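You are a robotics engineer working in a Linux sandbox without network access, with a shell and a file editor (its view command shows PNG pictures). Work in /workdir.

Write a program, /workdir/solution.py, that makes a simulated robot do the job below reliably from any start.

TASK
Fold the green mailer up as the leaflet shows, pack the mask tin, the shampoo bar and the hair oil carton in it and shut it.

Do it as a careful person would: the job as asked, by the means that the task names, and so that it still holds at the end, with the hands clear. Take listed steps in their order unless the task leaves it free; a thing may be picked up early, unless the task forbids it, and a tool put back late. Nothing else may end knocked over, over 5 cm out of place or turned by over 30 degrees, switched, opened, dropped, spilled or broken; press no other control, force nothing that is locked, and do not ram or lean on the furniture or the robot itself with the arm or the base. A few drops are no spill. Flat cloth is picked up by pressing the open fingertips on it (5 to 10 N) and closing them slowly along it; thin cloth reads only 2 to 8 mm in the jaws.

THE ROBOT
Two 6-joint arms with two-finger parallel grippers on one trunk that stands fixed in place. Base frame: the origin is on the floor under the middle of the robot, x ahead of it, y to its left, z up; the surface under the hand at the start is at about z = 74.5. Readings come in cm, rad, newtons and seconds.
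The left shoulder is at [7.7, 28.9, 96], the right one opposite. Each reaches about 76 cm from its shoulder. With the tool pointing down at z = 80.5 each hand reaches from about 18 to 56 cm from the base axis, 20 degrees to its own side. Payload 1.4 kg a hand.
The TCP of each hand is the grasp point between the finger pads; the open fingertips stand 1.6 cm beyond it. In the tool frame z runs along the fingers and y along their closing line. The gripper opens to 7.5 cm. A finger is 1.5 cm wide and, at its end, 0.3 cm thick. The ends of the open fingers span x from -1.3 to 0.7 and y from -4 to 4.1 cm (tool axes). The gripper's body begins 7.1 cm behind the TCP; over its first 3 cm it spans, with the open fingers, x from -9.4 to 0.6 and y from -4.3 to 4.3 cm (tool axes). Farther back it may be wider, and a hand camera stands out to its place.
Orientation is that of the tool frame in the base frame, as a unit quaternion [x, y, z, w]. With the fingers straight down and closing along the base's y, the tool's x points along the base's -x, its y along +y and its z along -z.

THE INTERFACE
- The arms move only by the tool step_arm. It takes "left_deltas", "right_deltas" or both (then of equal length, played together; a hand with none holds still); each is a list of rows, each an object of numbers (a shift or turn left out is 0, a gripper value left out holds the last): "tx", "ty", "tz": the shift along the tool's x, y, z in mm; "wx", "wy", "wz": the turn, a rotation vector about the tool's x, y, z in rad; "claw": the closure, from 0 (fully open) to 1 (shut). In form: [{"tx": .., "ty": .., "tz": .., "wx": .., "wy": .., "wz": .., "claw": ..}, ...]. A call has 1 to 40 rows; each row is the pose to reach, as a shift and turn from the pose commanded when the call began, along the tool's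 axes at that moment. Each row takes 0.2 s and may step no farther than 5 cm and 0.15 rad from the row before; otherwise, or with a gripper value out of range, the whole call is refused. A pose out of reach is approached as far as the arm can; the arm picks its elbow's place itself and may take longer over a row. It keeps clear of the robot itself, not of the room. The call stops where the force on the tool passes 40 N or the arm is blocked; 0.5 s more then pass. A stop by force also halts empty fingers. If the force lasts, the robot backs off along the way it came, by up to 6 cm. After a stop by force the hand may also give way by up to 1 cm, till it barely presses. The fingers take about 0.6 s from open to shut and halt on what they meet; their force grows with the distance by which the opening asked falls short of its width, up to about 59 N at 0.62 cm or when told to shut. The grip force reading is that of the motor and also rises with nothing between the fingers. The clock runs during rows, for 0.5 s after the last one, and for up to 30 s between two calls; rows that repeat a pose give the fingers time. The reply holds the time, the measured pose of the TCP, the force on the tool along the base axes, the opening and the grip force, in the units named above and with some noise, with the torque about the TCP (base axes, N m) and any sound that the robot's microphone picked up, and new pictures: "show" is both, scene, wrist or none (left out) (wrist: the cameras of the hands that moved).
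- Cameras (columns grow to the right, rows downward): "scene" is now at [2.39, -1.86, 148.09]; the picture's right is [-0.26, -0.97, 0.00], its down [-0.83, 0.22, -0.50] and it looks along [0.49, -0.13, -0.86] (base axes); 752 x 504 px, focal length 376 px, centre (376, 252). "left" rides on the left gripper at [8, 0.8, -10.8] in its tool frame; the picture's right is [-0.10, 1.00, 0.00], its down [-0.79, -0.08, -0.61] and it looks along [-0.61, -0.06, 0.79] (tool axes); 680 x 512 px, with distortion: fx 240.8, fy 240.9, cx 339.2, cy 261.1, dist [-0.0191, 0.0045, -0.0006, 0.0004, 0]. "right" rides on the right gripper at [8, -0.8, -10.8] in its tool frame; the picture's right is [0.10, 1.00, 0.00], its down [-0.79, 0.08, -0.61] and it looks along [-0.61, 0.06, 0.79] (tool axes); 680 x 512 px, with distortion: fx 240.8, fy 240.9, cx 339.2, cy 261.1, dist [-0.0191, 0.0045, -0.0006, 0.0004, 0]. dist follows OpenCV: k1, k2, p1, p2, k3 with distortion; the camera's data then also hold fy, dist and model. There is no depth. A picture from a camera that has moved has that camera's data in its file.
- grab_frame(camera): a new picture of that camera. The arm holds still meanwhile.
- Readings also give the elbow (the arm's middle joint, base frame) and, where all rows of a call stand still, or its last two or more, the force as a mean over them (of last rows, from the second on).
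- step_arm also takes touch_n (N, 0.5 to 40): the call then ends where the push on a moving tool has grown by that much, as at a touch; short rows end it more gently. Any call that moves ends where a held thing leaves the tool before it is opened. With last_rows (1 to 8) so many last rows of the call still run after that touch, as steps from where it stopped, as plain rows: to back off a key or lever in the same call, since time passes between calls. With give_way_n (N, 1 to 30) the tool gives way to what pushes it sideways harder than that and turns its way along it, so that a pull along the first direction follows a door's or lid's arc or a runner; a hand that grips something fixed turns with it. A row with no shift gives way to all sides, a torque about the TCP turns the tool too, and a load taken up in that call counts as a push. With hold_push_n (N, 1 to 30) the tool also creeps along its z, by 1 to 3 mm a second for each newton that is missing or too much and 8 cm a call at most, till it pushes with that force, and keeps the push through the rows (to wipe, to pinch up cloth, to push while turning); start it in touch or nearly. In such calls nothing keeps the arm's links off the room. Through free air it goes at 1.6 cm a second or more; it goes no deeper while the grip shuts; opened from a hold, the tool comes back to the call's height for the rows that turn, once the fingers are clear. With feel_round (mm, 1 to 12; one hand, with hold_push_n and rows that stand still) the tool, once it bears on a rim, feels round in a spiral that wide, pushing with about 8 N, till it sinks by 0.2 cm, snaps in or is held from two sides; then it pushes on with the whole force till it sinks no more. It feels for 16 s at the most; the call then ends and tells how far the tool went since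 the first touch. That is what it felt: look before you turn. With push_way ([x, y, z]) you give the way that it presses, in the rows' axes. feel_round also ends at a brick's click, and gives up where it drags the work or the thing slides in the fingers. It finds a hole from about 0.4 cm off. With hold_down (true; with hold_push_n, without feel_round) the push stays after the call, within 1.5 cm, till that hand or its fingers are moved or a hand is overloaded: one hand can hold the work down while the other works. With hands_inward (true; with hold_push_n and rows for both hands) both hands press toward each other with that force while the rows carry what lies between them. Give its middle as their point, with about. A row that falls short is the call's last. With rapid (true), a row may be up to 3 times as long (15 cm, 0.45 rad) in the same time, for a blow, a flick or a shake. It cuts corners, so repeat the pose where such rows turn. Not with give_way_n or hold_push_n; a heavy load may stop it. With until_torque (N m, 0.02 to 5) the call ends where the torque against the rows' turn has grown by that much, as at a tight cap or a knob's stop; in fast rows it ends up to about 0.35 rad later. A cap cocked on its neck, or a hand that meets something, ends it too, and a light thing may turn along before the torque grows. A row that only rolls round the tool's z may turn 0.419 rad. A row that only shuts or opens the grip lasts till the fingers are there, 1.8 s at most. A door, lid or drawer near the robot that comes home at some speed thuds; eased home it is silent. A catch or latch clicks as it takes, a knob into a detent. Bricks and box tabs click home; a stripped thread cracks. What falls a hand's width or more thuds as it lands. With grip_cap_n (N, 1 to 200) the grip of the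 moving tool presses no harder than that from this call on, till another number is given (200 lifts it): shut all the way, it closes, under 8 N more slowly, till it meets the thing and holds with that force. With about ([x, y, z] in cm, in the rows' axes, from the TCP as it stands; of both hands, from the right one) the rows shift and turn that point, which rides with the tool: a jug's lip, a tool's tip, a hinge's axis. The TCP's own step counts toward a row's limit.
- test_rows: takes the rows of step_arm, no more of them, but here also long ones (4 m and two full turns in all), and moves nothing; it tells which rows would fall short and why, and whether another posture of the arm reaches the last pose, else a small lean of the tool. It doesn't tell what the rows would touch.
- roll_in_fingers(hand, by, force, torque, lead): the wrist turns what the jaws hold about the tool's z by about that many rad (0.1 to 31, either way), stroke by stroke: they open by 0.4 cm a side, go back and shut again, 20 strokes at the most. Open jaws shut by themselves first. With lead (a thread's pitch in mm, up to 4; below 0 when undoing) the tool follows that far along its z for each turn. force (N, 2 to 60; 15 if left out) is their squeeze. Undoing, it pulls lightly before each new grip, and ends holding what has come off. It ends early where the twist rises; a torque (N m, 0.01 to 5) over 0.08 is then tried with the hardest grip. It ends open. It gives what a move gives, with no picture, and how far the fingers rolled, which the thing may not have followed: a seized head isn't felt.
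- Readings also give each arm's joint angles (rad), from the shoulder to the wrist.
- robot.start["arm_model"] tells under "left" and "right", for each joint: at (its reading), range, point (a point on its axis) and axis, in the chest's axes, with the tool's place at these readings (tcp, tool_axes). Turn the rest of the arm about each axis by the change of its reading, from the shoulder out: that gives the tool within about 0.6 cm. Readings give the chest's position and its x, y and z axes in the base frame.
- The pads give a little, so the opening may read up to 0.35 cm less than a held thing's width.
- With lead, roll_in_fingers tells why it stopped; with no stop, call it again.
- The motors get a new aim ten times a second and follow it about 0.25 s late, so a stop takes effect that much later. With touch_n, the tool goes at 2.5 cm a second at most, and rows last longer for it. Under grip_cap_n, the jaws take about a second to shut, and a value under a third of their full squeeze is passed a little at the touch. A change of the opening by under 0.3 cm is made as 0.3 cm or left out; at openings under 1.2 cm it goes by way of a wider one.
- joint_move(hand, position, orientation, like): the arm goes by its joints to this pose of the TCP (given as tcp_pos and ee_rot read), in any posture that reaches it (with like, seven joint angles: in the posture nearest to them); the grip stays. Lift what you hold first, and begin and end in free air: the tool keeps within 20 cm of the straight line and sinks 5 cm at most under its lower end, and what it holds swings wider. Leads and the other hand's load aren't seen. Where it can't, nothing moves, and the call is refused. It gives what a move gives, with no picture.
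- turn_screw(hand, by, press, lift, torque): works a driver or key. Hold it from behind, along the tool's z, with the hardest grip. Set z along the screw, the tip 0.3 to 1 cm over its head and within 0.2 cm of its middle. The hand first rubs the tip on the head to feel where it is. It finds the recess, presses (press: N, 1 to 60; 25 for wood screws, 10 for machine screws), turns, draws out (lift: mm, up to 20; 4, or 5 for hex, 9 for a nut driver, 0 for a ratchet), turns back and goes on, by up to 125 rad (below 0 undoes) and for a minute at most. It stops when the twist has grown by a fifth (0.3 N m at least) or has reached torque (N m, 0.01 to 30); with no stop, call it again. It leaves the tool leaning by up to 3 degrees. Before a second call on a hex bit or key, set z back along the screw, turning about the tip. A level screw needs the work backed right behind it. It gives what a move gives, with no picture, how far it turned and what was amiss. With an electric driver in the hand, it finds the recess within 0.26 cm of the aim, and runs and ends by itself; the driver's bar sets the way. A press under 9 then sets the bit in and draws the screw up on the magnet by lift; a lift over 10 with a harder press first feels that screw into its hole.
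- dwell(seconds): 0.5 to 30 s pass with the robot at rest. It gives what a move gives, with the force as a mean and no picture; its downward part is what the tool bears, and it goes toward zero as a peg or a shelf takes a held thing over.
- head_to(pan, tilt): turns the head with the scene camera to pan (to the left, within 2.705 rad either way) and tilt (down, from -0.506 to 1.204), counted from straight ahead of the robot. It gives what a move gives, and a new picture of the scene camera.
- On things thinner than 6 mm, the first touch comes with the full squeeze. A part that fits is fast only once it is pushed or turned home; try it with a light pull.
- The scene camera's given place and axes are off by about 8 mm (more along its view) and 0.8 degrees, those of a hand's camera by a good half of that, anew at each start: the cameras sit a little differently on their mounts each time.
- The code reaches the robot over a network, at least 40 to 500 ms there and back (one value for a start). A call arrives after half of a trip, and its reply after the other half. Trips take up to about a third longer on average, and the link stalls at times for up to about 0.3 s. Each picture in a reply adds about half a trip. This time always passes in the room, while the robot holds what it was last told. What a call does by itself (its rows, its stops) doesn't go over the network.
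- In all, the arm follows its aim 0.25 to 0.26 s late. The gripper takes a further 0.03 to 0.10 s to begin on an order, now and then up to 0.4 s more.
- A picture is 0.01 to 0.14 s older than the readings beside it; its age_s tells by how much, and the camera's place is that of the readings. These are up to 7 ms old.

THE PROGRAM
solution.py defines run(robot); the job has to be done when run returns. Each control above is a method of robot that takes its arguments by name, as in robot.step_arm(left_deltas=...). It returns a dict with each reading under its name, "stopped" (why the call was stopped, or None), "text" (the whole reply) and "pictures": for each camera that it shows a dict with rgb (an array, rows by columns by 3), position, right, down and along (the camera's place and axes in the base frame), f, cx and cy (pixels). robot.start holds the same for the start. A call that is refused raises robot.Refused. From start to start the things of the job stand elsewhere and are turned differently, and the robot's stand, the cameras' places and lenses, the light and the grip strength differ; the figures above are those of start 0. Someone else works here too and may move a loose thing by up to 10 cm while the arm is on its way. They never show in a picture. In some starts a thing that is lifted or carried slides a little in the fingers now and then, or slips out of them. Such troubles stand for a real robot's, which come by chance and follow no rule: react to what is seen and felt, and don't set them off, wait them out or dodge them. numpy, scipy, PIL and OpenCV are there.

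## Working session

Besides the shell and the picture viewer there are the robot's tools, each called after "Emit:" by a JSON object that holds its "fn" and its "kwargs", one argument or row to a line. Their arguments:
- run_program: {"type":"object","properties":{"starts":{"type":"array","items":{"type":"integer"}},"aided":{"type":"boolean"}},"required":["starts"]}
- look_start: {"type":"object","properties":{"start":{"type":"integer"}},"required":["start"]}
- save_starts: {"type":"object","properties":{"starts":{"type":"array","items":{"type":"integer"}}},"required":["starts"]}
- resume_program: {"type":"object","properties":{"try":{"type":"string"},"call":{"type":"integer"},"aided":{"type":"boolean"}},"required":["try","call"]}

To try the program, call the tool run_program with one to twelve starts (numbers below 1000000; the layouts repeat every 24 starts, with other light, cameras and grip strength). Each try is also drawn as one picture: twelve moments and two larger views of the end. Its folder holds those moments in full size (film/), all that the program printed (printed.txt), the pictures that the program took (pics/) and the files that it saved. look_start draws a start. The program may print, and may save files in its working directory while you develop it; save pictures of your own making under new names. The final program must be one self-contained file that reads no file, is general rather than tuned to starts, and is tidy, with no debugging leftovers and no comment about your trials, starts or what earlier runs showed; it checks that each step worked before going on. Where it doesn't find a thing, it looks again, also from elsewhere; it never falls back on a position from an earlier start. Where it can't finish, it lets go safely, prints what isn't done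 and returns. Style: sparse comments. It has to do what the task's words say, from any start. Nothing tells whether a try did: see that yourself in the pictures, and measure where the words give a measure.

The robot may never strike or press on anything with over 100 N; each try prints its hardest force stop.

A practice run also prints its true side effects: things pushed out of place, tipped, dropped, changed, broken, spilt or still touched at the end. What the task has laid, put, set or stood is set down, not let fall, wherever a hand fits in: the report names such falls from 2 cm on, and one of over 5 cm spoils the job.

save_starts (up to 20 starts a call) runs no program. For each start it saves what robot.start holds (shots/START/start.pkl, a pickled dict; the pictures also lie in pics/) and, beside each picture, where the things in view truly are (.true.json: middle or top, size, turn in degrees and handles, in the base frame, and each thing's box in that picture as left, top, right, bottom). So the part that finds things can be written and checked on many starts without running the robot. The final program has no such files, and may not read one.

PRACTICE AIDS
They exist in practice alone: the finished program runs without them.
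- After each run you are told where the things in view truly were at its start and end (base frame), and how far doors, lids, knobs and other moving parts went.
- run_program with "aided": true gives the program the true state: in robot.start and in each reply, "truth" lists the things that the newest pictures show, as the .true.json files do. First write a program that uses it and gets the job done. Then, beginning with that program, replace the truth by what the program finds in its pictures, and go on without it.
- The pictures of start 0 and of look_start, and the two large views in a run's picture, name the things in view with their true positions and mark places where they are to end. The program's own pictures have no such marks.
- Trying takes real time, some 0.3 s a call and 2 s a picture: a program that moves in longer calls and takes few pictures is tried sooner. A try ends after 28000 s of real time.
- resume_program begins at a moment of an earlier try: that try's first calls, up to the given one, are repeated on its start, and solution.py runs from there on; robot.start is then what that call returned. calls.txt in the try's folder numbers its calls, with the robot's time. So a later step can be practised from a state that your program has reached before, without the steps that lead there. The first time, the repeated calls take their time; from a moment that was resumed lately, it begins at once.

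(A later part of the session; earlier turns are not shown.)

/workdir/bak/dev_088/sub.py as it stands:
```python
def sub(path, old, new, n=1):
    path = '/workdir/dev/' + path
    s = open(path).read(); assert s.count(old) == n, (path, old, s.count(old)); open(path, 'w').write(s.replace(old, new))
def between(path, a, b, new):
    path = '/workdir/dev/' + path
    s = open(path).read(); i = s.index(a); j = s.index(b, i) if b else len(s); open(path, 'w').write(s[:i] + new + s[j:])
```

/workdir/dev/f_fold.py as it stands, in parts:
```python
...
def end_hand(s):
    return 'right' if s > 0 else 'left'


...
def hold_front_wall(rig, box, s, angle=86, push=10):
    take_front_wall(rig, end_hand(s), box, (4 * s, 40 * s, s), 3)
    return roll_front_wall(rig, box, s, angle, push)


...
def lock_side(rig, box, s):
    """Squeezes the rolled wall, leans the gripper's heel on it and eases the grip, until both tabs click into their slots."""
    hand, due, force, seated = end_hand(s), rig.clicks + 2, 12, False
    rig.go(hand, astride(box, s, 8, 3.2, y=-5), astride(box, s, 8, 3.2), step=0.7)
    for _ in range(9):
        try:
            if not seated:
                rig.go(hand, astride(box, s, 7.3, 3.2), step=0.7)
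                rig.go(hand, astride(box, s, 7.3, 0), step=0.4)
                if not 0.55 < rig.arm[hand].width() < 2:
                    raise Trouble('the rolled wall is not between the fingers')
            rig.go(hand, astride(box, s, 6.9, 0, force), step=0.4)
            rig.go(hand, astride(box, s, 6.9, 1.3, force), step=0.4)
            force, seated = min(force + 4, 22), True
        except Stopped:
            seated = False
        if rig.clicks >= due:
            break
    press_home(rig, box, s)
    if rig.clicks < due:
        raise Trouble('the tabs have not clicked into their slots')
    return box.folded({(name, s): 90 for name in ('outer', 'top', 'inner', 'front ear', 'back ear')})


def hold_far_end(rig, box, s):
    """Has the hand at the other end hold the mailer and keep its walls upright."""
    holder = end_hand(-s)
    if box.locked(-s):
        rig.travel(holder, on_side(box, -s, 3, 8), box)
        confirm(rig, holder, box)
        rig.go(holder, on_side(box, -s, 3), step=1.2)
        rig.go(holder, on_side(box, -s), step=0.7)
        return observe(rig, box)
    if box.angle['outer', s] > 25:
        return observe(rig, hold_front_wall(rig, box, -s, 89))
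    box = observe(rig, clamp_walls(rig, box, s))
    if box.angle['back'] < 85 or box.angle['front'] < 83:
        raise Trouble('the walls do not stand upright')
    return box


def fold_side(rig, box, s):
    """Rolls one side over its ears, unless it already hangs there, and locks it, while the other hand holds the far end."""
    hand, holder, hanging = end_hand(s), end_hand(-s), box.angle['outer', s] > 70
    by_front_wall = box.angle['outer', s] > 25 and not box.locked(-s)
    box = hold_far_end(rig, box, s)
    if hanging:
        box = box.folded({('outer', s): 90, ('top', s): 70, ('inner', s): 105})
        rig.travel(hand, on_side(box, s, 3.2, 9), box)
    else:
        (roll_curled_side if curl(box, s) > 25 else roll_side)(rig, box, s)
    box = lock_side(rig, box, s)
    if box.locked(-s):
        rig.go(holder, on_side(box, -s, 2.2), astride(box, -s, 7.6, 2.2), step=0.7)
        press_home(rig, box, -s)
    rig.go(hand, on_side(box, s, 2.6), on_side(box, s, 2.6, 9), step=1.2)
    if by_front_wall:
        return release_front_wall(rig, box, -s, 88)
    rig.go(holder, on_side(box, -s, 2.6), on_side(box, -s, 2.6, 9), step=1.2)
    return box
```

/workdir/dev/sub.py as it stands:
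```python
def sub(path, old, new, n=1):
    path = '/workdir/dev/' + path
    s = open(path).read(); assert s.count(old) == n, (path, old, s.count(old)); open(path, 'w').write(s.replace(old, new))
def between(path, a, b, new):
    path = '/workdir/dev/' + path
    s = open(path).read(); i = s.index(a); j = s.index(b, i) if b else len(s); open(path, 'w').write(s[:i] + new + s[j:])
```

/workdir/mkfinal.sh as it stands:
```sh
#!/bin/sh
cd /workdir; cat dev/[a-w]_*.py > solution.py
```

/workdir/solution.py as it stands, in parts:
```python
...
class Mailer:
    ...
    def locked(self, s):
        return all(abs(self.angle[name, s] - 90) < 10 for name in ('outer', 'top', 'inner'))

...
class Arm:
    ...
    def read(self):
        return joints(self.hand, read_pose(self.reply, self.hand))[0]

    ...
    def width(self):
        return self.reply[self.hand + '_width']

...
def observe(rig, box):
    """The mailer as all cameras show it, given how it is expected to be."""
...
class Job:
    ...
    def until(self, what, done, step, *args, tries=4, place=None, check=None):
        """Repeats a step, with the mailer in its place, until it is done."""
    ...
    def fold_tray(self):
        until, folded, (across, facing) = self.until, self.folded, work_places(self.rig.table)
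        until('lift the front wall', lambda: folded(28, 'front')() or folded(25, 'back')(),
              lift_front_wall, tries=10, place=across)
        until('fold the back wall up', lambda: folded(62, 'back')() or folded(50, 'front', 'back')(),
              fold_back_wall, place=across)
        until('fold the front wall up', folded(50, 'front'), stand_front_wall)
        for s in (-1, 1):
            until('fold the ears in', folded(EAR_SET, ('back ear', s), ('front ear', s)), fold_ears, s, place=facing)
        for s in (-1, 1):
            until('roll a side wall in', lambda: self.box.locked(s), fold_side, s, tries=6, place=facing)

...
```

```bash
cd /workdir && python3 - <<'E'
exec(open('dev/sub.py').read())
sub('f_fold.py', "hand, due, force, seated = end_hand(s), rig.clicks + 2, 12, False", "hand, force, seated = end_hand(s), 12, False")
sub('f_fold.py', "if rig.clicks >= due:", "if rig.clicks >= 2:")
sub('f_fold.py', "if rig.clicks < due:", "if rig.clicks < 2:")
sub('f_fold.py', """    if box.angle['outer', s] > 25:
        return observe(rig, hold_front_wall(rig, box, -s, 89))
""", "")
sub('f_fold.py', """    box = hold_far_end(rig, box, s)
""", """    box = observe(rig, hold_front_wall(rig, box, -s, 89)) if by_front_wall else hold_far_end(rig, box, s)
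""")
sub('f_fold.py', """    else:
        (roll_curled_side""", """    else:
        rig.clicks = 0
        (roll_curled_side""")
sub('f_fold.py', '''"""Has the hand at the other end hold the mailer and keep its walls upright."""''', '''"""Has the other hand grip its end of the mailer, so that the front and back wall stay upright."""''')
sub('j_job.py', """            until('roll a side wall in', lambda: self.box.locked(s), fold_side, s, tries=6, place=facing)""",
"""            until('roll a side wall in', lambda: self.box.locked(s) and self.rig.clicks >= 2, fold_side, s, tries=6, place=facing)""")
E
./mkfinal.sh; awk 'length>130' solution.py | wc -l; python3 -m pyflakes solution.py 2>&1 | head; sed -n '/^def astride/,/^# ------/p' solution.py; cp solution.py bak/final_b.py
```

```text
0
python3.13: No module named pyflakes
def astride(box, s, z, width, force=0, y=-3.6):
    """An aim with the fingers on both sides of the rolled wall at the end s, and the gripper's heel at the height z."""
    R, heel, x = side_hand(s, 0, 46), np.array([0.6, 0, -7.1]), 9.3 - 0.3 * max(0, width - 1.3)
    return Aim(box.M @ pose(np.array([x * s, y, z]) - R @ heel, R), width, (0, 0, -force), heel)


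def press_home(rig, box, s):
    with suppress(Stopped):
        rig.go(end_hand(s), astride(box, s, 6.9, 1.5, 21), step=0.4)
    rig.go(end_hand(s), astride(box, s, 7, 2.2), astride(box, s, 7.6, 2.2), step=0.7)


def lock_side(rig, box, s):
    """Squeezes the rolled wall, leans the gripper's heel on it and eases the grip, until both tabs click into their slots."""
    hand, force, seated = end_hand(s), 12, False
    rig.go(hand, astride(box, s, 8, 3.2, y=-5), astride(box, s, 8, 3.2), step=0.7)
    for _ in range(9):
        try:
            if not seated:
                rig.go(hand, astride(box, s, 7.3, 3.2), step=0.7)
                rig.go(hand, astride(box, s, 7.3, 0), step=0.4)
                if not 0.55 < rig.arm[hand].width() < 2:
                    raise Trouble('the rolled wall is not between the fingers')
            rig.go(hand, astride(box, s, 6.9, 0, force), step=0.4)
            rig.go(hand, astride(box, s, 6.9, 1.3, force), step=0.4)
            force, seated = min(force + 4, 22), True
        except Stopped:
            seated = False
        if rig.clicks >= 2:
            break
    press_home(rig, box, s)
    if rig.clicks < 2:
        raise Trouble('the tabs have not clicked into their slots')
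    return box.folded({(name, s): 90 for name in ('outer', 'top', 'inner', 'front ear', 'back ear')})


def hold_far_end(rig, box, s):
    """Has the other hand grip its end of the mailer, so that the front and back wall stay upright."""
    holder = end_hand(-s)
    if box.locked(-s):
        rig.travel(holder, on_side(box, -s, 3, 8), box)
        confirm(rig, holder, box)
        rig.go(holder, on_side(box, -s, 3), step=1.2)
        rig.go(holder, on_side(box, -s), step=0.7)
        return observe(rig, box)
    box = observe(rig, clamp_walls(rig, box, s))
    if box.angle['back'] < 85 or box.angle['front'] < 83:
        raise Trouble('the walls do not stand upright')
    return box


def fold_side(rig, box, s):
    """Rolls one side over its ears, unless it already hangs there, and locks it, while the other hand holds the far end."""
    hand, holder, hanging = end_hand(s), end_hand(-s), box.angle['outer', s] > 70
    by_front_wall = box.angle['outer', s] > 25 and not box.locked(-s)
    box = observe(rig, hold_front_wall(rig, box, -s, 89)) if by_front_wall else hold_far_end(rig, box, s)
    if hanging:
        box = box.folded({('outer', s): 90, ('top', s): 70, ('inner', s): 105})
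        rig.travel(hand, on_side(box, s, 3.2, 9), box)
    else:
        rig.clicks = 0
        (roll_curled_side if curl(box, s) > 25 else roll_side)(rig, box, s)
    box = lock_side(rig, box, s)
    if box.locked(-s):
        rig.go(holder, on_side(box, -s, 2.2), astride(box, -s, 7.6, 2.2), step=0.7)
        press_home(rig, box, -s)
    rig.go(hand, on_side(box, s, 2.6), on_side(box, s, 2.6, 9), step=1.2)
    if by_front_wall:
        return release_front_wall(rig, box, -s, 88)
    rig.go(holder, on_side(box, -s, 2.6), on_side(box, -s, 2.6, 9), step=1.2)
    return box


# ---------------------------------------------------------------- the three things
def astride_lid(box, lid, tuck, lean, push, spare=0.0, width=None):
    """The front fingertip on the tuck flap and the rear one on the lid or `spare` off it; with a width, only the rear one."""
    stage = box.folded({'lid': lid, 'tuck': tuck})
    R = rot(EX, lean) @ rot(EY, 32) @ np.column_stack([EX, -EY, -EZ])
    corner, normal = np.array([0.5, 0, TIP]), stage.normal('lid')
    front, rear = stage.point('tuck', 0.5, 26.9, -HALF_BOARD), stage.point('lid', 0.5, 19.3, -HALF_BOARD)
    if width is None:
        width = np.clip((front - rear) @ normal / (R[:, 1] @ normal) + spare, 0, 7.5)
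        tip, point = front, corner + width / 2 * EY
    else:
        tip, point = rear, corner - width / 2 * EY
    return Aim(box.M @ pose(tip - R @ point, R), width, (0, 0, -push), corner)


def lower_lid(rig, box):
    """Takes lid and tuck flap between the fingers and lowers them until the flap is behind the front wall.
    A lid that already hangs forward makes the mailer slide back, so the other hand then stands behind it."""
    lid, tuck = box.angle['lid'], box.angle['tuck']

    def stage(lid, tuck, push, spare=0.0):
        return astride_lid(box, lid, tuck, np.interp(lid, [0, 8, 12, 35, 55, 67], [10, 6, 8, 18, 30, 36]), push, spare)

    def back_stop(back=0):
        return along_fingers(box, (3, 9.4, -HALF_BOARD), slanted(-1, -5, 48, 0), back=back)
    first = stage(lid, tuck, 0, 1.5)
    rig.travel('right', raised(first, 2), box)
    confirm(rig, 'right', box)
    if lid > LID_UP:
        rig.travel('left', raised(back_stop(), 5), box)
        bear_down(rig, 'left', box, back_stop(), (0, 0, -16))
    rig.go('right', first, step=1)
    creep = np.interp(lid, [20, 55], [3, 0])
    rig.follow('right', stage(lid + creep, max(tuck, 80), 2.5, 0.8), stage(lid + 2 * creep, 100, 4.5, 0.2),
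               stage(max(lid + 2 * creep, 12), 122, 5),
               *[stage(a, 122, 3.5) for a in (35, 55) if a > lid + 8], stage(67, 120, 3), step=1.2)
    rig.follow('right', astride_lid(box, 70, 0, 10, 3, width=4.4), astride_lid(box, 73, 0, -5, 3, width=6.2), step=2.5)
    if lid > LID_UP:
        rig.go('left', back_stop(), back_stop(16))
    seen = sighting(rig)
    now = seen.fit(box.folded({'lid': 75, 'tuck': 100}))
    if seen.share(now) > 0.6 and now.angle['tuck'] < 88:
        raise Trouble('the tuck flap is not behind the front wall')


def close_lid(rig, box):
    """Gets the tuck flap into the mailer, unless it is in already, and presses the lid home."""
    if box.angle['lid'] < 64:
        lower_lid(rig, box)
    else:
        rig.travel('right', raised(astride_lid(box, box.angle['lid'], 0, -5, 0, width=6.2), 2), box)
        confirm(rig, 'right', box)
    for force in (5, 12):
        rig.go('right', astride_lid(box, 90, 0, -5, force, width=6.2), step=0.6)
    rig.wait(6)
    lift_off(rig, 'right', 10)
    return box.folded({'lid': 90, 'tuck': 90})


# ---------------------------------------------------------------- the job
```

```bash
cd /workdir && for f in runs/07[14]_start*/moves.txt runs/089_start*/moves.txt; do grep -A1 "lock_side" $f | grep lock_side | awk '{n=$3; sub(/.*:/,"",n); if(prev==""||n+0<prev+0&&n+0==first){k=0; first=n+0} k++; if(k==2) printf "%s ", $NF; prev=n}'; done; echo
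```

```text
2.13 0.86 0.86 0.86 0.86 0.86 0.89 1.04 0.89 0.86 0.85 0.85 0.89 0.85 0.86 0.84 0.86 0.84 0.86 0.86 0.87 0.84 0.86 0.85 0.9 0.86 0.85 0.85 0.86 0.86 1.98 0.86 0.87 0.87 0.9 0.86 0.86 0.86 0.86 0.86 0.86 0.86 0.86 0.88 0.87 0.85 0.87 0.88 0.85 0.89 0.86 
```

```bash
cd /workdir && for d in 071_start23 074_start55 074_start53; do echo $d; grep -E "lock_side|heard" runs/$d/moves.txt | head -17 | sed -E 's/fold_side:[0-9]+>//; s/\[[^]]*\] err//' | tr -s ' ' | cut -c1-100; done
```

```text
071_start23
 354 831.6 lock_side:1495 l 15 [-0.3 -0. 0.1] F [ 2. -0. -10.] read [-1. 0. 10.] w 3.19
 355 834.2 lock_side:1497 l 6 [-0.3 -0.2 0.3] F [ 3. 0. -14.] read [-1. 3. 18.] w 2.13
 356 835.3 lock_side:1498 l 2 [-0.3 -0.2 0.3] F [ 3. 0. -14.] read [-1. 2. 19.] w 2.09
 357 837.4 lock_side:1497 l 6 [-0.2 -0.2 0.3] F [ 3. 1. -18.] read [-2. 3. 19.] w 2.02
 358 838.8 lock_side:1498 l 2 [-0.3 -0.3 0.3] F [ 3. 0. -18.] read [ 0. 2. 22.] w 1.98
 359 840.8 lock_side:1497 l 6 [-0.2 -0.2 0.4] F [ 3. 1. -22.] read [ 0. 2. 25.] w 1.89
 360 841.9 lock_side:1498 l 2 [-0.2 -0.2 0.4] F [ 3. 1. -22.] read [-0. 2. 26.] w 1.87
 361 843.3 lock_side:1497 l 3 [-0.3 -0.2 0.4] F [ 3. 1. -24.] read [ 1. 1. 26.] w 1.83
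 362 845.0 lock_side:1498 l 2 [-0.2 -0.1 0.4] F [ 3. 0. -24.] read [-2. 2. 28.] w 1.8
 363 846.1 lock_side:1497 l 2 [-0.2 -0. 0.4] F [ 3. 0. -24.] read [ 0. 2. 29.] w 1.72
 364 847.8 lock_side:1498 l 2 [-0.2 -0.1 0.4] F [ 3. 0. -24.] read [-1. 2. 28.] w 1.69
 365 848.9 lock_side:1497 l 2 [-0.3 0. 0.4] F [ 3. 0. -24.] read [-1. 2. 28.] w 1.56
 366 850.6 lock_side:1498 l 2 [-0.3 -0. 0.4] F [ 3. 0. -24.] read [-1. 0. 28.] w 1.54
EXTRA 852.3 heard click, click
 367 852.3 lock_side:1501 l 2 [-0.2 -0.2 0.3] F [ 3. -0. -25.] read [-0. -1. 22.] w 1.54
 368 856.6 lock_side:1502 l 17 [-0.2 -0.1 -0.2] F [ 1. -0. -0.] read [ 0. 2. -2.] w 2.16
 393 915.9 lock_side:1495 r 15 [-0.3 0.4 -0.1] F [ 1. -1. -8.] read [-2. 0. 8.] w 3.1
074_start55
 361 854.8 lock_side:1517 l 15 [-0.2 -0.2 -0.1] F [ 1. 0. -8.] read [-1. 0. 11.] w 3.14
 362 856.9 lock_side:1519 l 6 [-0. -0.2 0.1] F [ 1. 1. -11.] read [-7. 4. 21.] w 1.98
 363 858.1 lock_side:1520 l 2 [-0. -0.2 0.1] F [ 1. 1. -11.] read [-2. 2. 17.] w 1.92
 364 860.0 lock_side:1519 l 6 [ 0. -0.1 0.1] F [ 1. 1. -15.] read [-1. 2. 19.] w 1.84
 365 861.1 lock_side:1520 l 2 [ 0. -0.2 0.1] F [ 1. 1. -15.] read [-1. 1. 20.] w 1.81
 366 863.1 lock_side:1519 l 6 [-0.1 -0.1 0. ] F [ 1. 1. -19.] read [ 0. 0. 25.] w 1.77
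 367 864.2 lock_side:1520 l 2 [-0.1 -0.1 0.1] F [ 1. 1. -19.] read [ 1. 2. 26.] w 1.75
 368 865.5 lock_side:1519 l 3 [-0.1 -0.2 0.1] F [ 1. 1. -21.] read [-2. 2. 27.] w 1.71
 369 866.6 lock_side:1520 l 2 [-0.1 -0.2 0.2] F [ 1. 1. -22.] read [-2. 2. 26.] w 1.63
 370 867.7 lock_side:1519 l 2 [-0.1 0.1 0.2] F [ 2. -1. -24.] read [-1. 1. 25.] w 0.87
EXTRA 869.0 heard click, click
 371 869.0 lock_side:1520 l 2 [-0.2 -0. -0.1] F [ 1. -1. -24.] read [-1. -0. 23.] w 1.29
 372 870.1 lock_side:1523 l 2 [-0. -0.1 -0. ] F [ 1. -1. -22.] read [-0. -0. 21.] w 1.6
 373 874.5 lock_side:1524 l 17 [-0.2 -0.1 -0.2] F [-0. 0. 1.] read [ 2. -2. -2.] w 2.19
 398 934.0 lock_side:1517 r 15 [-0.1 0.4 -0. ] F [ 1. -1. -7.] read [-2. 0. 9.] w 3.15
 399 936.5 lock_side:1519 r 6 [-0. 0. 0.2] F [ 2. 1. -13.] read [-1. 0. 14.] w 0.86
EXTRA 937.8 heard click, click
074_start53
 398 969.2 lock_side:1517 l 15 [-0.1 -0.3 0. ] F [-0. 1. -8.] read [-1. -1. 11.] w 3.14
 399 971.3 lock_side:1519 l 6 [-0. 0.1 0.4] F [ 2. -1. -16.] read [-0. -2. 15.] w 0.85
 400 973.0 lock_side:1520 l 2 [-0. -0.1 0.4] F [ 2. -1. -17.] read [-2. -1. 16.] w 1.3
 401 974.8 lock_side:1519 l 5 [-0. -0.1 0.3] F [ 2. -1. -21.] read [-4. 1. 19.] w 0.88
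EXTRA 976.2 heard click, click
 402 976.2 lock_side:1520 l 2 [ 0. -0.2 0.2] F [ 1. -0. -19.] read [-0. 0. 15.] w 1.26
 403 978.5 lock_side:1523 l 7 [ 0. -0.3 0.2] F [ 0. 0. -23.] read [-1. 1. 21.] w 1.57
 404 983.0 lock_side:1524 l 17 [ 0. -0.1 0.1] F [ 0. 0. -0.] read [ 3. -2. -4.] w 2.16
 429 1041.2 lock_side:1517 r 15 [-0.1 0.3 0. ] F [ 0. -1. -8.] read [-2. 1. 8.] w 3.14
 430 1043.4 lock_side:1519 r 7 [ 0.1 -0. 0.4] F [ 1. 0. -14.] read [ 2. 2. 13.] w 0.85
EXTRA 1044.8 heard click, click
 431 1044.8 lock_side:1520 r 2 [0. 0.1 0.2] F [ -0. -0. -13.] read [-1. -1. 14.] w 1.28
 432 1048.3 lock_side:1523 r 13 [0.1 0.2 0.3] F [ 0. -0. -22.] read [-2. -2. 20.] w 1.57
 433 1053.0 lock_side:1524 r 18 [-0.2 0. -0. ] F [ 1. 0. -0.] read [-0. -1. -2.] w 2.18
```

```bash
cd /workdir && python3 - <<'E'
exec(open('dev/sub.py').read())
sub('f_fold.py', "0.55 < rig.arm[hand].width() < 2:", "0.55 < rig.arm[hand].width() < 3:")
E
./mkfinal.sh; python3 -c "exec(open('solution.py').read()); print('ok')"; cp solution.py bak/final_b.py
```

```text
ok
```

Emit:
{"fn": "run_program", "kwargs": {
  "starts": [84,85,86,87,88,89,90,91,92,93,94,95],
  "aided": false
}}

```text
start 84: the program ran to its end; ended at 1350 s after 605 calls; force stops 0; side effects: none; picture: runs/094_start84/film.png
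truly, at the start (base frame, cm): green mailer middle [39.8, -6.8, 74.6], turned -137.0 degrees; mask tin middle [37.5, -36.4, 75.7], turned 110.0 degrees; green mailer inside top [40.1, -7.1, 74.8], turned -137.0 degrees; shampoo bar middle [30.3, 17.2, 75.5], turned 12.0 degrees; hair oil carton middle [43.0, 27.8, 75.6], turned -85.0 degrees; green mailer right outer wall middle [30.2, -15.6, 74.6], turned to -0.0 degrees (shut 90.0, open 0.0); green mailer right wall top middle [27.7, -18.0, 74.6], turned to 0.0 degrees (shut 90.0, open 0.0); green mailer right front ear middle [25.1, -8.5, 74.6], turned to -0.0 degrees (shut 90.0, open 0.0); green mailer right inner wall middle [25.1, -20.3, 74.6], turned to 0.0 degrees (shut 90.0, open 0.0); green mailer left front ear middle [42.8, 7.7, 74.6], turned to -0.0 degrees (shut 90.0, open 0.0); green mailer right back ear middle [36.8, -21.3, 74.6], turned to 0.0 degrees (shut 90.0, open 0.0); green mailer front wall middle [33.9, -0.3, 74.6], turned to 0.0 degrees (shut 90.0, open 0.0); green mailer back wall middle [45.8, -13.3, 74.6], turned to -0.0 degrees (shut 90.0, open 0.0); green mailer left outer wall middle [49.4, 2.0, 74.6], turned to -0.0 degrees (shut 90.0, open 0.0); green mailer right lid wing middle [43.5, -27.1, 74.6], turned to 0.0 degrees (shut 90.0, open 0.0); green mailer left wall top middle [51.9, 4.4, 74.6], turned to 0.0 degrees (shut 90.0, open 0.0)
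truly, at the end (base frame, cm): green mailer middle [41.7, 0.3, 74.6], turned -95.0 degrees; mask tin middle [42.6, 4.9, 76.0], turned 177.0 degrees; green mailer inside top [42.1, 0.2, 74.8], turned -95.0 degrees; shampoo bar middle [41.9, -4.6, 75.8], turned 90.0 degrees; hair oil carton middle [41.7, 0.0, 75.9], turned -96.0 degrees; green mailer right lid wing middle [44.0, -8.6, 86.4], turned to 93.1 degrees (shut 90.0, open 0.0); green mailer left lid wing middle [45.6, 8.6, 86.4], turned to 90.6 degrees (shut 90.0, open 0.0); green mailer right wall top middle [40.8, -9.2, 80.9], turned to 90.7 degrees (shut 90.0, open 0.0); green mailer left wall top middle [42.6, 9.8, 80.9], turned to 91.5 degrees (shut 90.0, open 0.0); green mailer right outer wall middle [40.7, -9.5, 77.8], turned to 89.6 degrees (shut 90.0, open 0.0); green mailer tuck flap middle [47.0, -0.2, 94.7], turned to -0.6 degrees (shut 90.0, open 0.0); green mailer right inner wall middle [40.8, -8.8, 77.8], turned to 88.6 degrees (shut 90.0, open 0.0); green mailer left outer wall middle [42.6, 10.1, 77.8], turned to 89.6 degrees (shut 90.0, open 0.0); green mailer left inner wall middle [42.5, 9.4, 77.8], turned to 87.9 degrees (shut 90.0, open 0.0); green mailer lid middle [47.1, -0.2, 86.4], turned to 0.2 degrees (shut 90.0, open 0.0); green mailer front wall middle [36.0, 0.8, 77.8], turned to 89.2 degrees (shut 90.0, open 0.0)
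truly, parts that move: green mailer right outer wall turns from 90 (shut) to 0 (open) degrees: -0 at the start, -0 to 90.4 on the way, 89.6 at the end; green mailer right wall top turns from 90 (shut) to 0 (open) degrees: 0 at the start, -0.1 to 98.2 on the way, 90.7 at the end; green mailer right front ear turns from 90 (shut) to 0 (open) degrees: -0 at the start, -0 to 157.7 on the way, 89.5 at the end; green mailer right inner wall turns from 90 (shut) to 0 (open) degrees: 0 at the start, 0 to 108.5 on the way, 88.6 at the end; green mailer left front ear turns from 90 (shut) to 0 (open) degrees: -0 at the start, -0 to 156.8 on the way, 89.5 at the end; green mailer right back ear turns from 90 (shut) to 0 (open) degrees: 0 at the start, -2.3 to 151.7 on the way, 89.5 at the end; green mailer front wall turns from 90 (shut) to 0 (open) degrees: 0 at the start, -0.1 to 103.3 on the way, 89.2 at the end; green mailer back wall turns from 90 (shut) to 0 (open) degrees: -0 at the start, -0 to 135.6 on the way, 90.8 at the end
Trying to bring the mailer to its place: no hand can move the mailer.
Trying to bring the mailer to its place: no hand can move the mailer.
Trying to bring the mailer to its place: no hand can move the mailer.
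Trying to bring the mailer to its place: no hand can move the mailer.
Trying to bring the mailer to its place: no hand can move the mailer.
Trying to bring the mailer to its place: no hand can move the mailer.
Trying to bring the mailer to its place: no hand can move the mailer.
Trying to bring the mailer to its place: no hand can move the mailer.
Trying to bring the mailer to its place: no hand can move the mailer.
Stopped: it was not possible to bring the mailer to its place. Not done: shut the mailer.

start 85: the program ran to its end; ended at 1308 s after 576 calls; force stops 0; side effects: none; picture: runs/094_start85/film.png
truly, at the start (base frame, cm): green mailer middle [38.9, -7.1, 74.6], turned -90.0 degrees; mask tin middle [38.2, -43.1, 75.7], turned 57.0 degrees; green mailer inside top [39.3, -7.1, 74.8], turned -90.0 degrees; shampoo bar middle [55.9, 18.4, 75.5], turned -15.0 degrees; hair oil carton middle [60.5, 10.7, 75.6], turned 95.0 degrees; green mailer right front ear middle [30.2, -19.0, 74.6], turned to -0.0 degrees (shut 90.0, open 0.0); green mailer right wall top middle [38.8, -23.6, 74.6], turned to 0.0 degrees (shut 90.0, open 0.0); green mailer right outer wall middle [38.8, -20.1, 74.6], turned to -0.0 degrees (shut 90.0, open 0.0); green mailer right inner wall middle [38.7, -27.0, 74.6], turned to 0.0 degrees (shut 90.0, open 0.0); green mailer right back ear middle [47.5, -19.2, 74.6], turned to 0.0 degrees (shut 90.0, open 0.0); green mailer front wall middle [30.1, -7.0, 74.6], turned to 0.0 degrees (shut 90.0, open 0.0); green mailer back wall middle [47.7, -7.2, 74.6], turned to -0.0 degrees (shut 90.0, open 0.0); green mailer right lid wing middle [56.3, -18.3, 74.6], turned to 0.0 degrees (shut 90.0, open 0.0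); green mailer left front ear middle [30.4, 5.0, 74.6], turned to -0.0 degrees (shut 90.0, open 0.0); green mailer lid middle [56.4, -7.2, 74.6], turned to -0.0 degrees (shut 90.0, open 0.0); green mailer left outer wall middle [39.0, 5.9, 74.6], turned to -0.0 degrees (shut 90.0, open 0.0)
truly, at the end (base frame, cm): green mailer right wall top middle [40.6, -9.2, 81.0], turned to 89.9 degrees (shut 90.0, open 0.0); green mailer left wall top middle [41.7, 9.8, 80.9], turned to 90.5 degrees (shut 90.0, open 0.0); green mailer right outer wall middle [40.6, -9.6, 77.8], turned to 89.6 degrees (shut 90.0, open 0.0); green mailer right lid wing middle [40.7, -8.2, 78.4], turned to 95.2 degrees (shut 90.0, open 0.0); green mailer right inner wall middle [40.6, -8.9, 77.9], turned to 89.4 degrees (shut 90.0, open 0.0); green mailer left outer wall middle [41.7, 10.1, 77.8], turned to 89.6 degrees (shut 90.0, open 0.0); green mailer left lid wing middle [41.7, 9.0, 78.4], turned to 89.0 degrees (shut 90.0, open 0.0); green mailer left inner wall middle [41.6, 9.4, 77.8], turned to 88.9 degrees (shut 90.0, open 0.0); green mailer lid middle [41.2, 0.3, 80.7], turned to 91.2 degrees (shut 90.0, open 0.0); green mailer front wall middle [35.4, 0.6, 77.8], turned to 89.2 degrees (shut 90.0, open 0.0); green mailer back wall middle [46.7, 0.0, 77.8], turned to 91.2 degrees (shut 90.0, open 0.0)
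truly, parts that move: green mailer right front ear turns from 90 (shut) to 0 (open) degrees: -0 at the start, -0 to 159.2 on the way, 89.5 at the end; green mailer right wall top turns from 90 (shut) to 0 (open) degrees: 0 at the start, -0.2 to 98.3 on the way, 89.9 at the end; green mailer right outer wall turns from 90 (shut) to 0 (open) degrees: -0 at the start, -0 to 90.4 on the way, 89.6 at the end; green mailer right inner wall turns from 90 (shut) to 0 (open) degrees: 0 at the start, 0 to 110.3 on the way, 89.4 at the end; green mailer right back ear turns from 90 (shut) to 0 (open) degrees: 0 at the start, -2.2 to 150.7 on the way, 89.5 at the end; green mailer front wall turns from 90 (shut) to 0 (open) degrees: 0 at the start, 0 to 102.7 on the way, 89.2 at the end; green mailer back wall turns from 90 (shut) to 0 (open) degrees: -0 at the start, -0 to 135.6 on the way, 91.2 at the end; green mailer right lid wing turns from 90 (shut) to 0 (open) degrees: 0 at the start, 0 to 163.6 on the way, 95.2 at the end
The mailer is folded, packed and shut.

start 86: the program ran to its end; ended at 1394 s after 595 calls; force stops 0; side effects: none; picture: runs/094_start86/film.png
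truly, at the start (base frame, cm): green mailer middle [36.2, -9.0, 74.6], turned -83.0 degrees; mask tin middle [54.5, -31.1, 75.7], turned -11.0 degrees; green mailer inside top [36.6, -9.0, 74.8], turned -83.0 degrees; shampoo bar middle [37.8, 22.1, 75.5], turned -149.0 degrees; hair oil carton middle [46.7, 16.9, 75.6], turned 153.0 degrees; green mailer left inner wall middle [33.9, 10.7, 74.6], turned to 0.0 degrees (shut 90.0, open 0.0); green mailer left wall top middle [34.3, 7.3, 74.6], turned to 0.0 degrees (shut 90.0, open 0.0); green mailer left outer wall middle [34.7, 3.9, 74.6], turned to -0.0 degrees (shut 90.0, open 0.0); green mailer left front ear middle [26.2, 1.9, 74.6], turned to -0.0 degrees (shut 90.0, open 0.0); green mailer left back ear middle [43.4, 3.9, 74.6], turned to 0.0 degrees (shut 90.0, open 0.0); green mailer front wall middle [27.5, -10.1, 74.6], turned to 0.0 degrees (shut 90.0, open 0.0); green mailer right front ear middle [29.0, -22.0, 74.6], turned to -0.0 degrees (shut 90.0, open 0.0); green mailer right outer wall middle [37.7, -22.0, 74.6], turned to -0.0 degrees (shut 90.0, open 0.0); green mailer left lid wing middle [52.3, 3.9, 74.6], turned to 0.0 degrees (shut 90.0, open 0.0); green mailer right wall top middle [38.1, -25.4, 74.6], turned to 0.0 degrees (shut 90.0, open 0.0); green mailer back wall middle [44.9, -8.0, 74.6], turned to -0.0 degrees (shut 90.0, open 0.0)
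truly, at the end (base frame, cm): green mailer right wall top middle [41.6, -10.0, 81.0], turned to 89.1 degrees (shut 90.0, open 0.0); green mailer left wall top middle [42.6, 9.0, 81.0], turned to 90.3 degrees (shut 90.0, open 0.0); green mailer right outer wall middle [41.6, -10.3, 77.8], turned to 89.6 degrees (shut 90.0, open 0.0); green mailer right lid wing middle [41.8, -9.1, 78.4], turned to 92.4 degrees (shut 90.0, open 0.0); green mailer right inner wall middle [41.6, -9.6, 77.9], turned to 90.3 degrees (shut 90.0, open 0.0); green mailer left outer wall middle [42.6, 9.4, 77.8], turned to 89.6 degrees (shut 90.0, open 0.0); green mailer left lid wing middle [42.6, 8.2, 78.4], turned to 89.4 degrees (shut 90.0, open 0.0); green mailer left inner wall middle [42.6, 8.6, 77.8], turned to 89.0 degrees (shut 90.0, open 0.0); green mailer lid middle [42.1, -0.5, 80.7], turned to 91.2 degrees (shut 90.0, open 0.0); green mailer front wall middle [36.4, -0.2, 77.8], turned to 89.2 degrees (shut 90.0, open 0.0); green mailer back wall middle [47.7, -0.8, 77.8], turned to 91.2 degrees (shut 90.0, open 0.0)
truly, parts that move: green mailer left inner wall turns from 90 (shut) to 0 (open) degrees: 0 at the start, 0 to 110.8 on the way, 89 at the end; green mailer left wall top turns from 90 (shut) to 0 (open) degrees: 0 at the start, 0 to 98.2 on the way, 90.3 at the end; green mailer left outer wall turns from 90 (shut) to 0 (open) degrees: -0 at the start, -0 to 90.4 on the way, 89.6 at the end; green mailer left front ear turns from 90 (shut) to 0 (open) degrees: -0 at the start, -0 to 157.7 on the way, 89.5 at the end; green mailer left back ear turns from 90 (shut) to 0 (open) degrees: 0 at the start, -2.8 to 147.4 on the way, 89.5 at the end; green mailer front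 wall turns from 90 (shut) to 0 (open) degrees: 0 at the start, 0 to 103.2 on the way, 89.2 at the end; green mailer right front ear turns from 90 (shut) to 0 (open) degrees: -0 at the start, -0 to 158.3 on the way, 89.5 at the end; green mailer right outer wall turns from 90 (shut) to 0 (open) degrees: -0 at the start, -0 to 90.4 on the way, 89.6 at the end
The mailer is folded, packed and shut.

start 87: the program ran to its end; ended at 1594 s after 659 calls; force stops 0; side effects: none; picture: runs/094_start87/film.png
truly, at the start (base frame, cm): green mailer middle [48.5, 4.2, 74.6], turned -62.0 degrees; mask tin middle [47.4, -20.6, 75.7], turned -39.0 degrees; green mailer inside top [48.8, 4.3, 74.8], turned -62.0 degrees; shampoo bar middle [48.9, 31.9, 75.5], turned 123.0 degrees; hair oil carton middle [69.4, 33.8, 75.6], turned 67.0 degrees; green mailer left inner wall middle [39.2, 21.8, 74.6], turned to 0.0 degrees (shut 90.0, open 0.0); green mailer left wall top middle [40.8, 18.8, 74.6], turned to 0.0 degrees (shut 90.0, open 0.0); green mailer left outer wall middle [42.4, 15.7, 74.6], turned to -0.0 degrees (shut 90.0, open 0.0); green mailer left front ear middle [35.2, 10.8, 74.6], turned to -0.0 degrees (shut 90.0, open 0.0); green mailer front wall middle [40.7, 0.1, 74.6], turned to 0.0 degrees (shut 90.0, open 0.0); green mailer left back ear middle [50.6, 18.8, 74.6], turned to 0.0 degrees (shut 90.0, open 0.0); green mailer right front ear middle [46.4, -10.5, 74.6], turned to -0.0 degrees (shut 90.0, open 0.0); green mailer left lid wing middle [58.9, 22.0, 74.6], turned to 0.0 degrees (shut 90.0, open 0.0); green mailer back wall middle [56.3, 8.2, 74.6], turned to -0.0 degrees (shut 90.0, open 0.0); green mailer right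 outer wall middle [54.5, -7.4, 74.6], turned to -0.0 degrees (shut 90.0, open 0.0); green mailer right wall top middle [56.1, -10.5, 74.6], turned to 0.0 degrees (shut 90.0, open 0.0)
truly, at the end (base frame, cm): green mailer left wall top middle [44.9, 11.8, 81.0], turned to 90.1 degrees (shut 90.0, open 0.0); green mailer left outer wall middle [44.9, 12.1, 77.8], turned to 89.6 degrees (shut 90.0, open 0.0); green mailer left lid wing middle [44.9, 10.8, 78.4], turned to 93.0 degrees (shut 90.0, open 0.0); green mailer left inner wall middle [44.9, 11.4, 77.9], turned to 89.3 degrees (shut 90.0, open 0.0); green mailer right wall top middle [43.5, -7.2, 80.9], turned to 90.4 degrees (shut 90.0, open 0.0); green mailer front wall middle [38.5, 2.7, 77.8], turned to 89.3 degrees (shut 90.0, open 0.0); green mailer lid middle [44.2, 2.3, 80.7], turned to 91.3 degrees (shut 90.0, open 0.0); green mailer right outer wall middle [43.4, -7.5, 77.8], turned to 89.6 degrees (shut 90.0, open 0.0); green mailer right inner wall middle [43.5, -6.8, 77.8], turned to 88.9 degrees (shut 90.0, open 0.0); green mailer back wall middle [49.7, 1.9, 77.8], turned to 91.1 degrees (shut 90.0, open 0.0)
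truly, parts that move: green mailer left inner wall turns from 90 (shut) to 0 (open) degrees: 0 at the start, 0 to 110.6 on the way, 89.3 at the end; green mailer left wall top turns from 90 (shut) to 0 (open) degrees: 0 at the start, 0 to 98.2 on the way, 90.1 at the end; green mailer left outer wall turns from 90 (shut) to 0 (open) degrees: -0 at the start, -0.6 to 90.4 on the way, 89.6 at the end; green mailer left front ear turns from 90 (shut) to 0 (open) degrees: -0 at the start, -0 to 159.5 on the way, 89.5 at the end; green mailer front wall turns from 90 (shut) to 0 (open) degrees: 0 at the start, 0 to 103.1 on the way, 89.3 at the end; green mailer left back ear turns from 90 (shut) to 0 (open) degrees: 0 at the start, -2.4 to 147.1 on the way, 89.5 at the end; green mailer right front ear turns from 90 (shut) to 0 (open) degrees: -0 at the start, -0 to 159 on the way, 89.5 at the end; green mailer left lid wing turns from 90 (shut) to 0 (open) degrees: 0 at the start, -0.1 to 158.9 on the way, 93 at the end
Trying to roll a side wall in: the walls do not stand upright.
Trying to pack the mask tin: the mask tin is not where it was.
The mailer is folded, packed and shut.

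start 88: the program ran to its end; ended at 1183 s after 575 calls; force stops 0; side effects: none; picture: runs/094_start88/film.png
truly, at the start (base frame, cm): green mailer middle [36.3, -6.9, 74.6], turned -26.0 degrees; mask tin middle [26.1, -22.7, 75.7], turned -88.0 degrees; green mailer inside top [36.5, -6.5, 74.8], turned -26.0 degrees; shampoo bar middle [36.5, 32.2, 75.5], turned 129.0 degrees; hair oil carton middle [52.9, 36.6, 75.6], turned -48.0 degrees; green mailer front wall middle [32.5, -14.8, 74.6], turned to 0.0 degrees (shut 90.0, open 0.0); green mailer left front ear middle [21.8, -9.4, 74.6], turned to -0.0 degrees (shut 90.0, open 0.0); green mailer left outer wall middle [24.6, -1.2, 74.6], turned to -0.0 degrees (shut 90.0, open 0.0); green mailer right front ear middle [43.4, -19.9, 74.6], turned to -0.0 degrees (shut 90.0, open 0.0); green mailer left lid wing middle [34.0, 13.7, 74.6], turned to 0.0 degrees (shut 90.0, open 0.0); green mailer back wall middle [40.2, 1.1, 74.6], turned to -0.0 degrees (shut 90.0, open 0.0); green mailer left wall top middle [21.5, 0.3, 74.6], turned to -0.0 degrees (shut 90.0, open 0.0); green mailer right outer wall middle [48.0, -12.5, 74.6], turned to -0.0 degrees (shut 90.0, open 0.0); green mailer left back ear middle [29.3, 6.2, 74.6], turned to 0.0 degrees (shut 90.0, open 0.0); green mailer left inner wall middle [18.4, 1.8, 74.6], turned to -0.0 degrees (shut 90.0, open 0.0); green mailer right wall top middle [51.2, -14.1, 74.6], turned to 0.0 degrees (shut 90.0, open 0.0)
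truly, at the end (base frame, cm): green mailer middle [40.9, 1.3, 74.6], turned -95.0 degrees; mask tin middle [41.7, 5.8, 76.0], turned 179.0 degrees; green mailer inside top [41.3, 1.3, 74.8], turned -95.0 degrees; shampoo bar middle [40.8, -3.7, 75.8], turned 87.0 degrees; hair oil carton middle [41.4, 1.0, 75.9], turned -96.0 degrees; green mailer left lid wing middle [44.8, 9.6, 86.4], turned to 93.5 degrees (shut 90.0, open 0.0); green mailer left wall top middle [41.8, 10.8, 80.9], turned to 90.9 degrees (shut 90.0, open 0.0); green mailer right lid wing middle [43.3, -7.6, 86.4], turned to 91.3 degrees (shut 90.0, open 0.0); green mailer tuck flap middle [46.3, 0.8, 94.7], turned to -0.8 degrees (shut 90.0, open 0.0); green mailer right wall top middle [40.0, -8.2, 81.0], turned to 90.2 degrees (shut 90.0, open 0.0); green mailer left outer wall middle [41.8, 11.1, 77.8], turned to 89.6 degrees (shut 90.0, open 0.0); green mailer left inner wall middle [41.7, 10.4, 77.8], turned to 88.4 degrees (shut 90.0, open 0.0); green mailer right outer wall middle [40.0, -8.5, 77.8], turned to 89.6 degrees (shut 90.0, open 0.0); green mailer right inner wall middle [40.1, -7.8, 77.9], turned to 89.2 degrees (shut 90.0, open 0.0); green mailer lid middle [46.4, 0.8, 86.4], turned to 0.2 degrees (shut 90.0, open 0.0); green mailer front wall middle [35.2, 1.8, 77.8], turned to 89.2 degrees (shut 90.0, open 0.0)
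truly, parts that move: green mailer front wall turns from 90 (shut) to 0 (open) degrees: 0 at the start, -0.8 to 103.4 on the way, 89.2 at the end; green mailer left front ear turns from 90 (shut) to 0 (open) degrees: -0 at the start, -0 to 160.5 on the way, 89.5 at the end; green mailer left outer wall turns from 90 (shut) to 0 (open) degrees: -0 at the start, -0 to 90.4 on the way, 89.6 at the end; green mailer right front ear turns from 90 (shut) to 0 (open) degrees: -0 at the start, -0 to 159.5 on the way, 89.5 at the end; green mailer left lid wing turns from 90 (shut) to 0 (open) degrees: 0 at the start, 0 to 157 on the way, 93.5 at the end; green mailer back wall turns from 90 (shut) to 0 (open) degrees: -0 at the start, -0 to 136 on the way, 90.8 at the end; green mailer left wall top turns from 90 (shut) to 0 (open) degrees: -0 at the start, -0 to 99.1 on the way, 90.9 at the end; green mailer right outer wall turns from 90 (shut) to 0 (open) degrees: -0 at the start, -0 to 90.4 on the way, 89.6 at the end
Trying to lift the front wall: the front wall has not risen.
Trying to bring the mailer to its place: no hand can move the mailer.
Trying to bring the mailer to its place: no hand can move the mailer.
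Trying to bring the mailer to its place: no hand can move the mailer.
Trying to bring the mailer to its place: no hand can move the mailer.
Trying to bring the mailer to its place: no hand can move the mailer.
Trying to bring the mailer to its place: no hand can move the mailer.
Trying to bring the mailer to its place: no hand can move the mailer.
Trying to bring the mailer to its place: no hand can move the mailer.
Trying to bring the mailer to its place: no hand can move the mailer.
Stopped: it was not possible to bring the mailer to its place. Not done: shut the mailer.

start 89: the program ran to its end; ended at 1613 s after 617 calls; force stops 1, the hardest at 40 N; side effects: none; picture: runs/094_start89/film.png
truly, at the start (base frame, cm): green mailer middle [36.0, 4.8, 74.6], turned -114.0 degrees; mask tin middle [34.2, -28.0, 75.7], turned -47.0 degrees; green mailer inside top [36.4, 4.6, 74.8], turned -114.0 degrees; shampoo bar middle [43.5, 33.7, 75.5], turned 55.0 degrees; hair oil carton middle [31.3, 34.4, 75.6], turned -137.0 degrees; green mailer right front ear middle [23.2, -2.8, 74.6], turned to -0.0 degrees (shut 90.0, open 0.0); green mailer left front ear middle [32.8, 19.2, 74.6], turned to -0.0 degrees (shut 90.0, open 0.0); green mailer right outer wall middle [30.8, -7.2, 74.6], turned to -0.0 degrees (shut 90.0, open 0.0); green mailer right wall top middle [29.4, -10.4, 74.6], turned to 0.0 degrees (shut 90.0, open 0.0); green mailer right inner wall middle [28.0, -13.5, 74.6], turned to 0.0 degrees (shut 90.0, open 0.0); green mailer left outer wall middle [41.2, 16.7, 74.6], turned to -0.0 degrees (shut 90.0, open 0.0); green mailer left wall top middle [42.6, 19.9, 74.6], turned to 0.0 degrees (shut 90.0, open 0.0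); green mailer front wall middle [27.9, 8.3, 74.6], turned to 0.0 degrees (shut 90.0, open 0.0); green mailer left inner wall middle [43.9, 23.0, 74.6], turned to 0.0 degrees (shut 90.0, open 0.0); green mailer right back ear middle [39.1, -9.7, 74.6], turned to 0.0 degrees (shut 90.0, open 0.0); green mailer back wall middle [44.1, 1.2, 74.6], turned to -0.0 degrees (shut 90.0, open 0.0)
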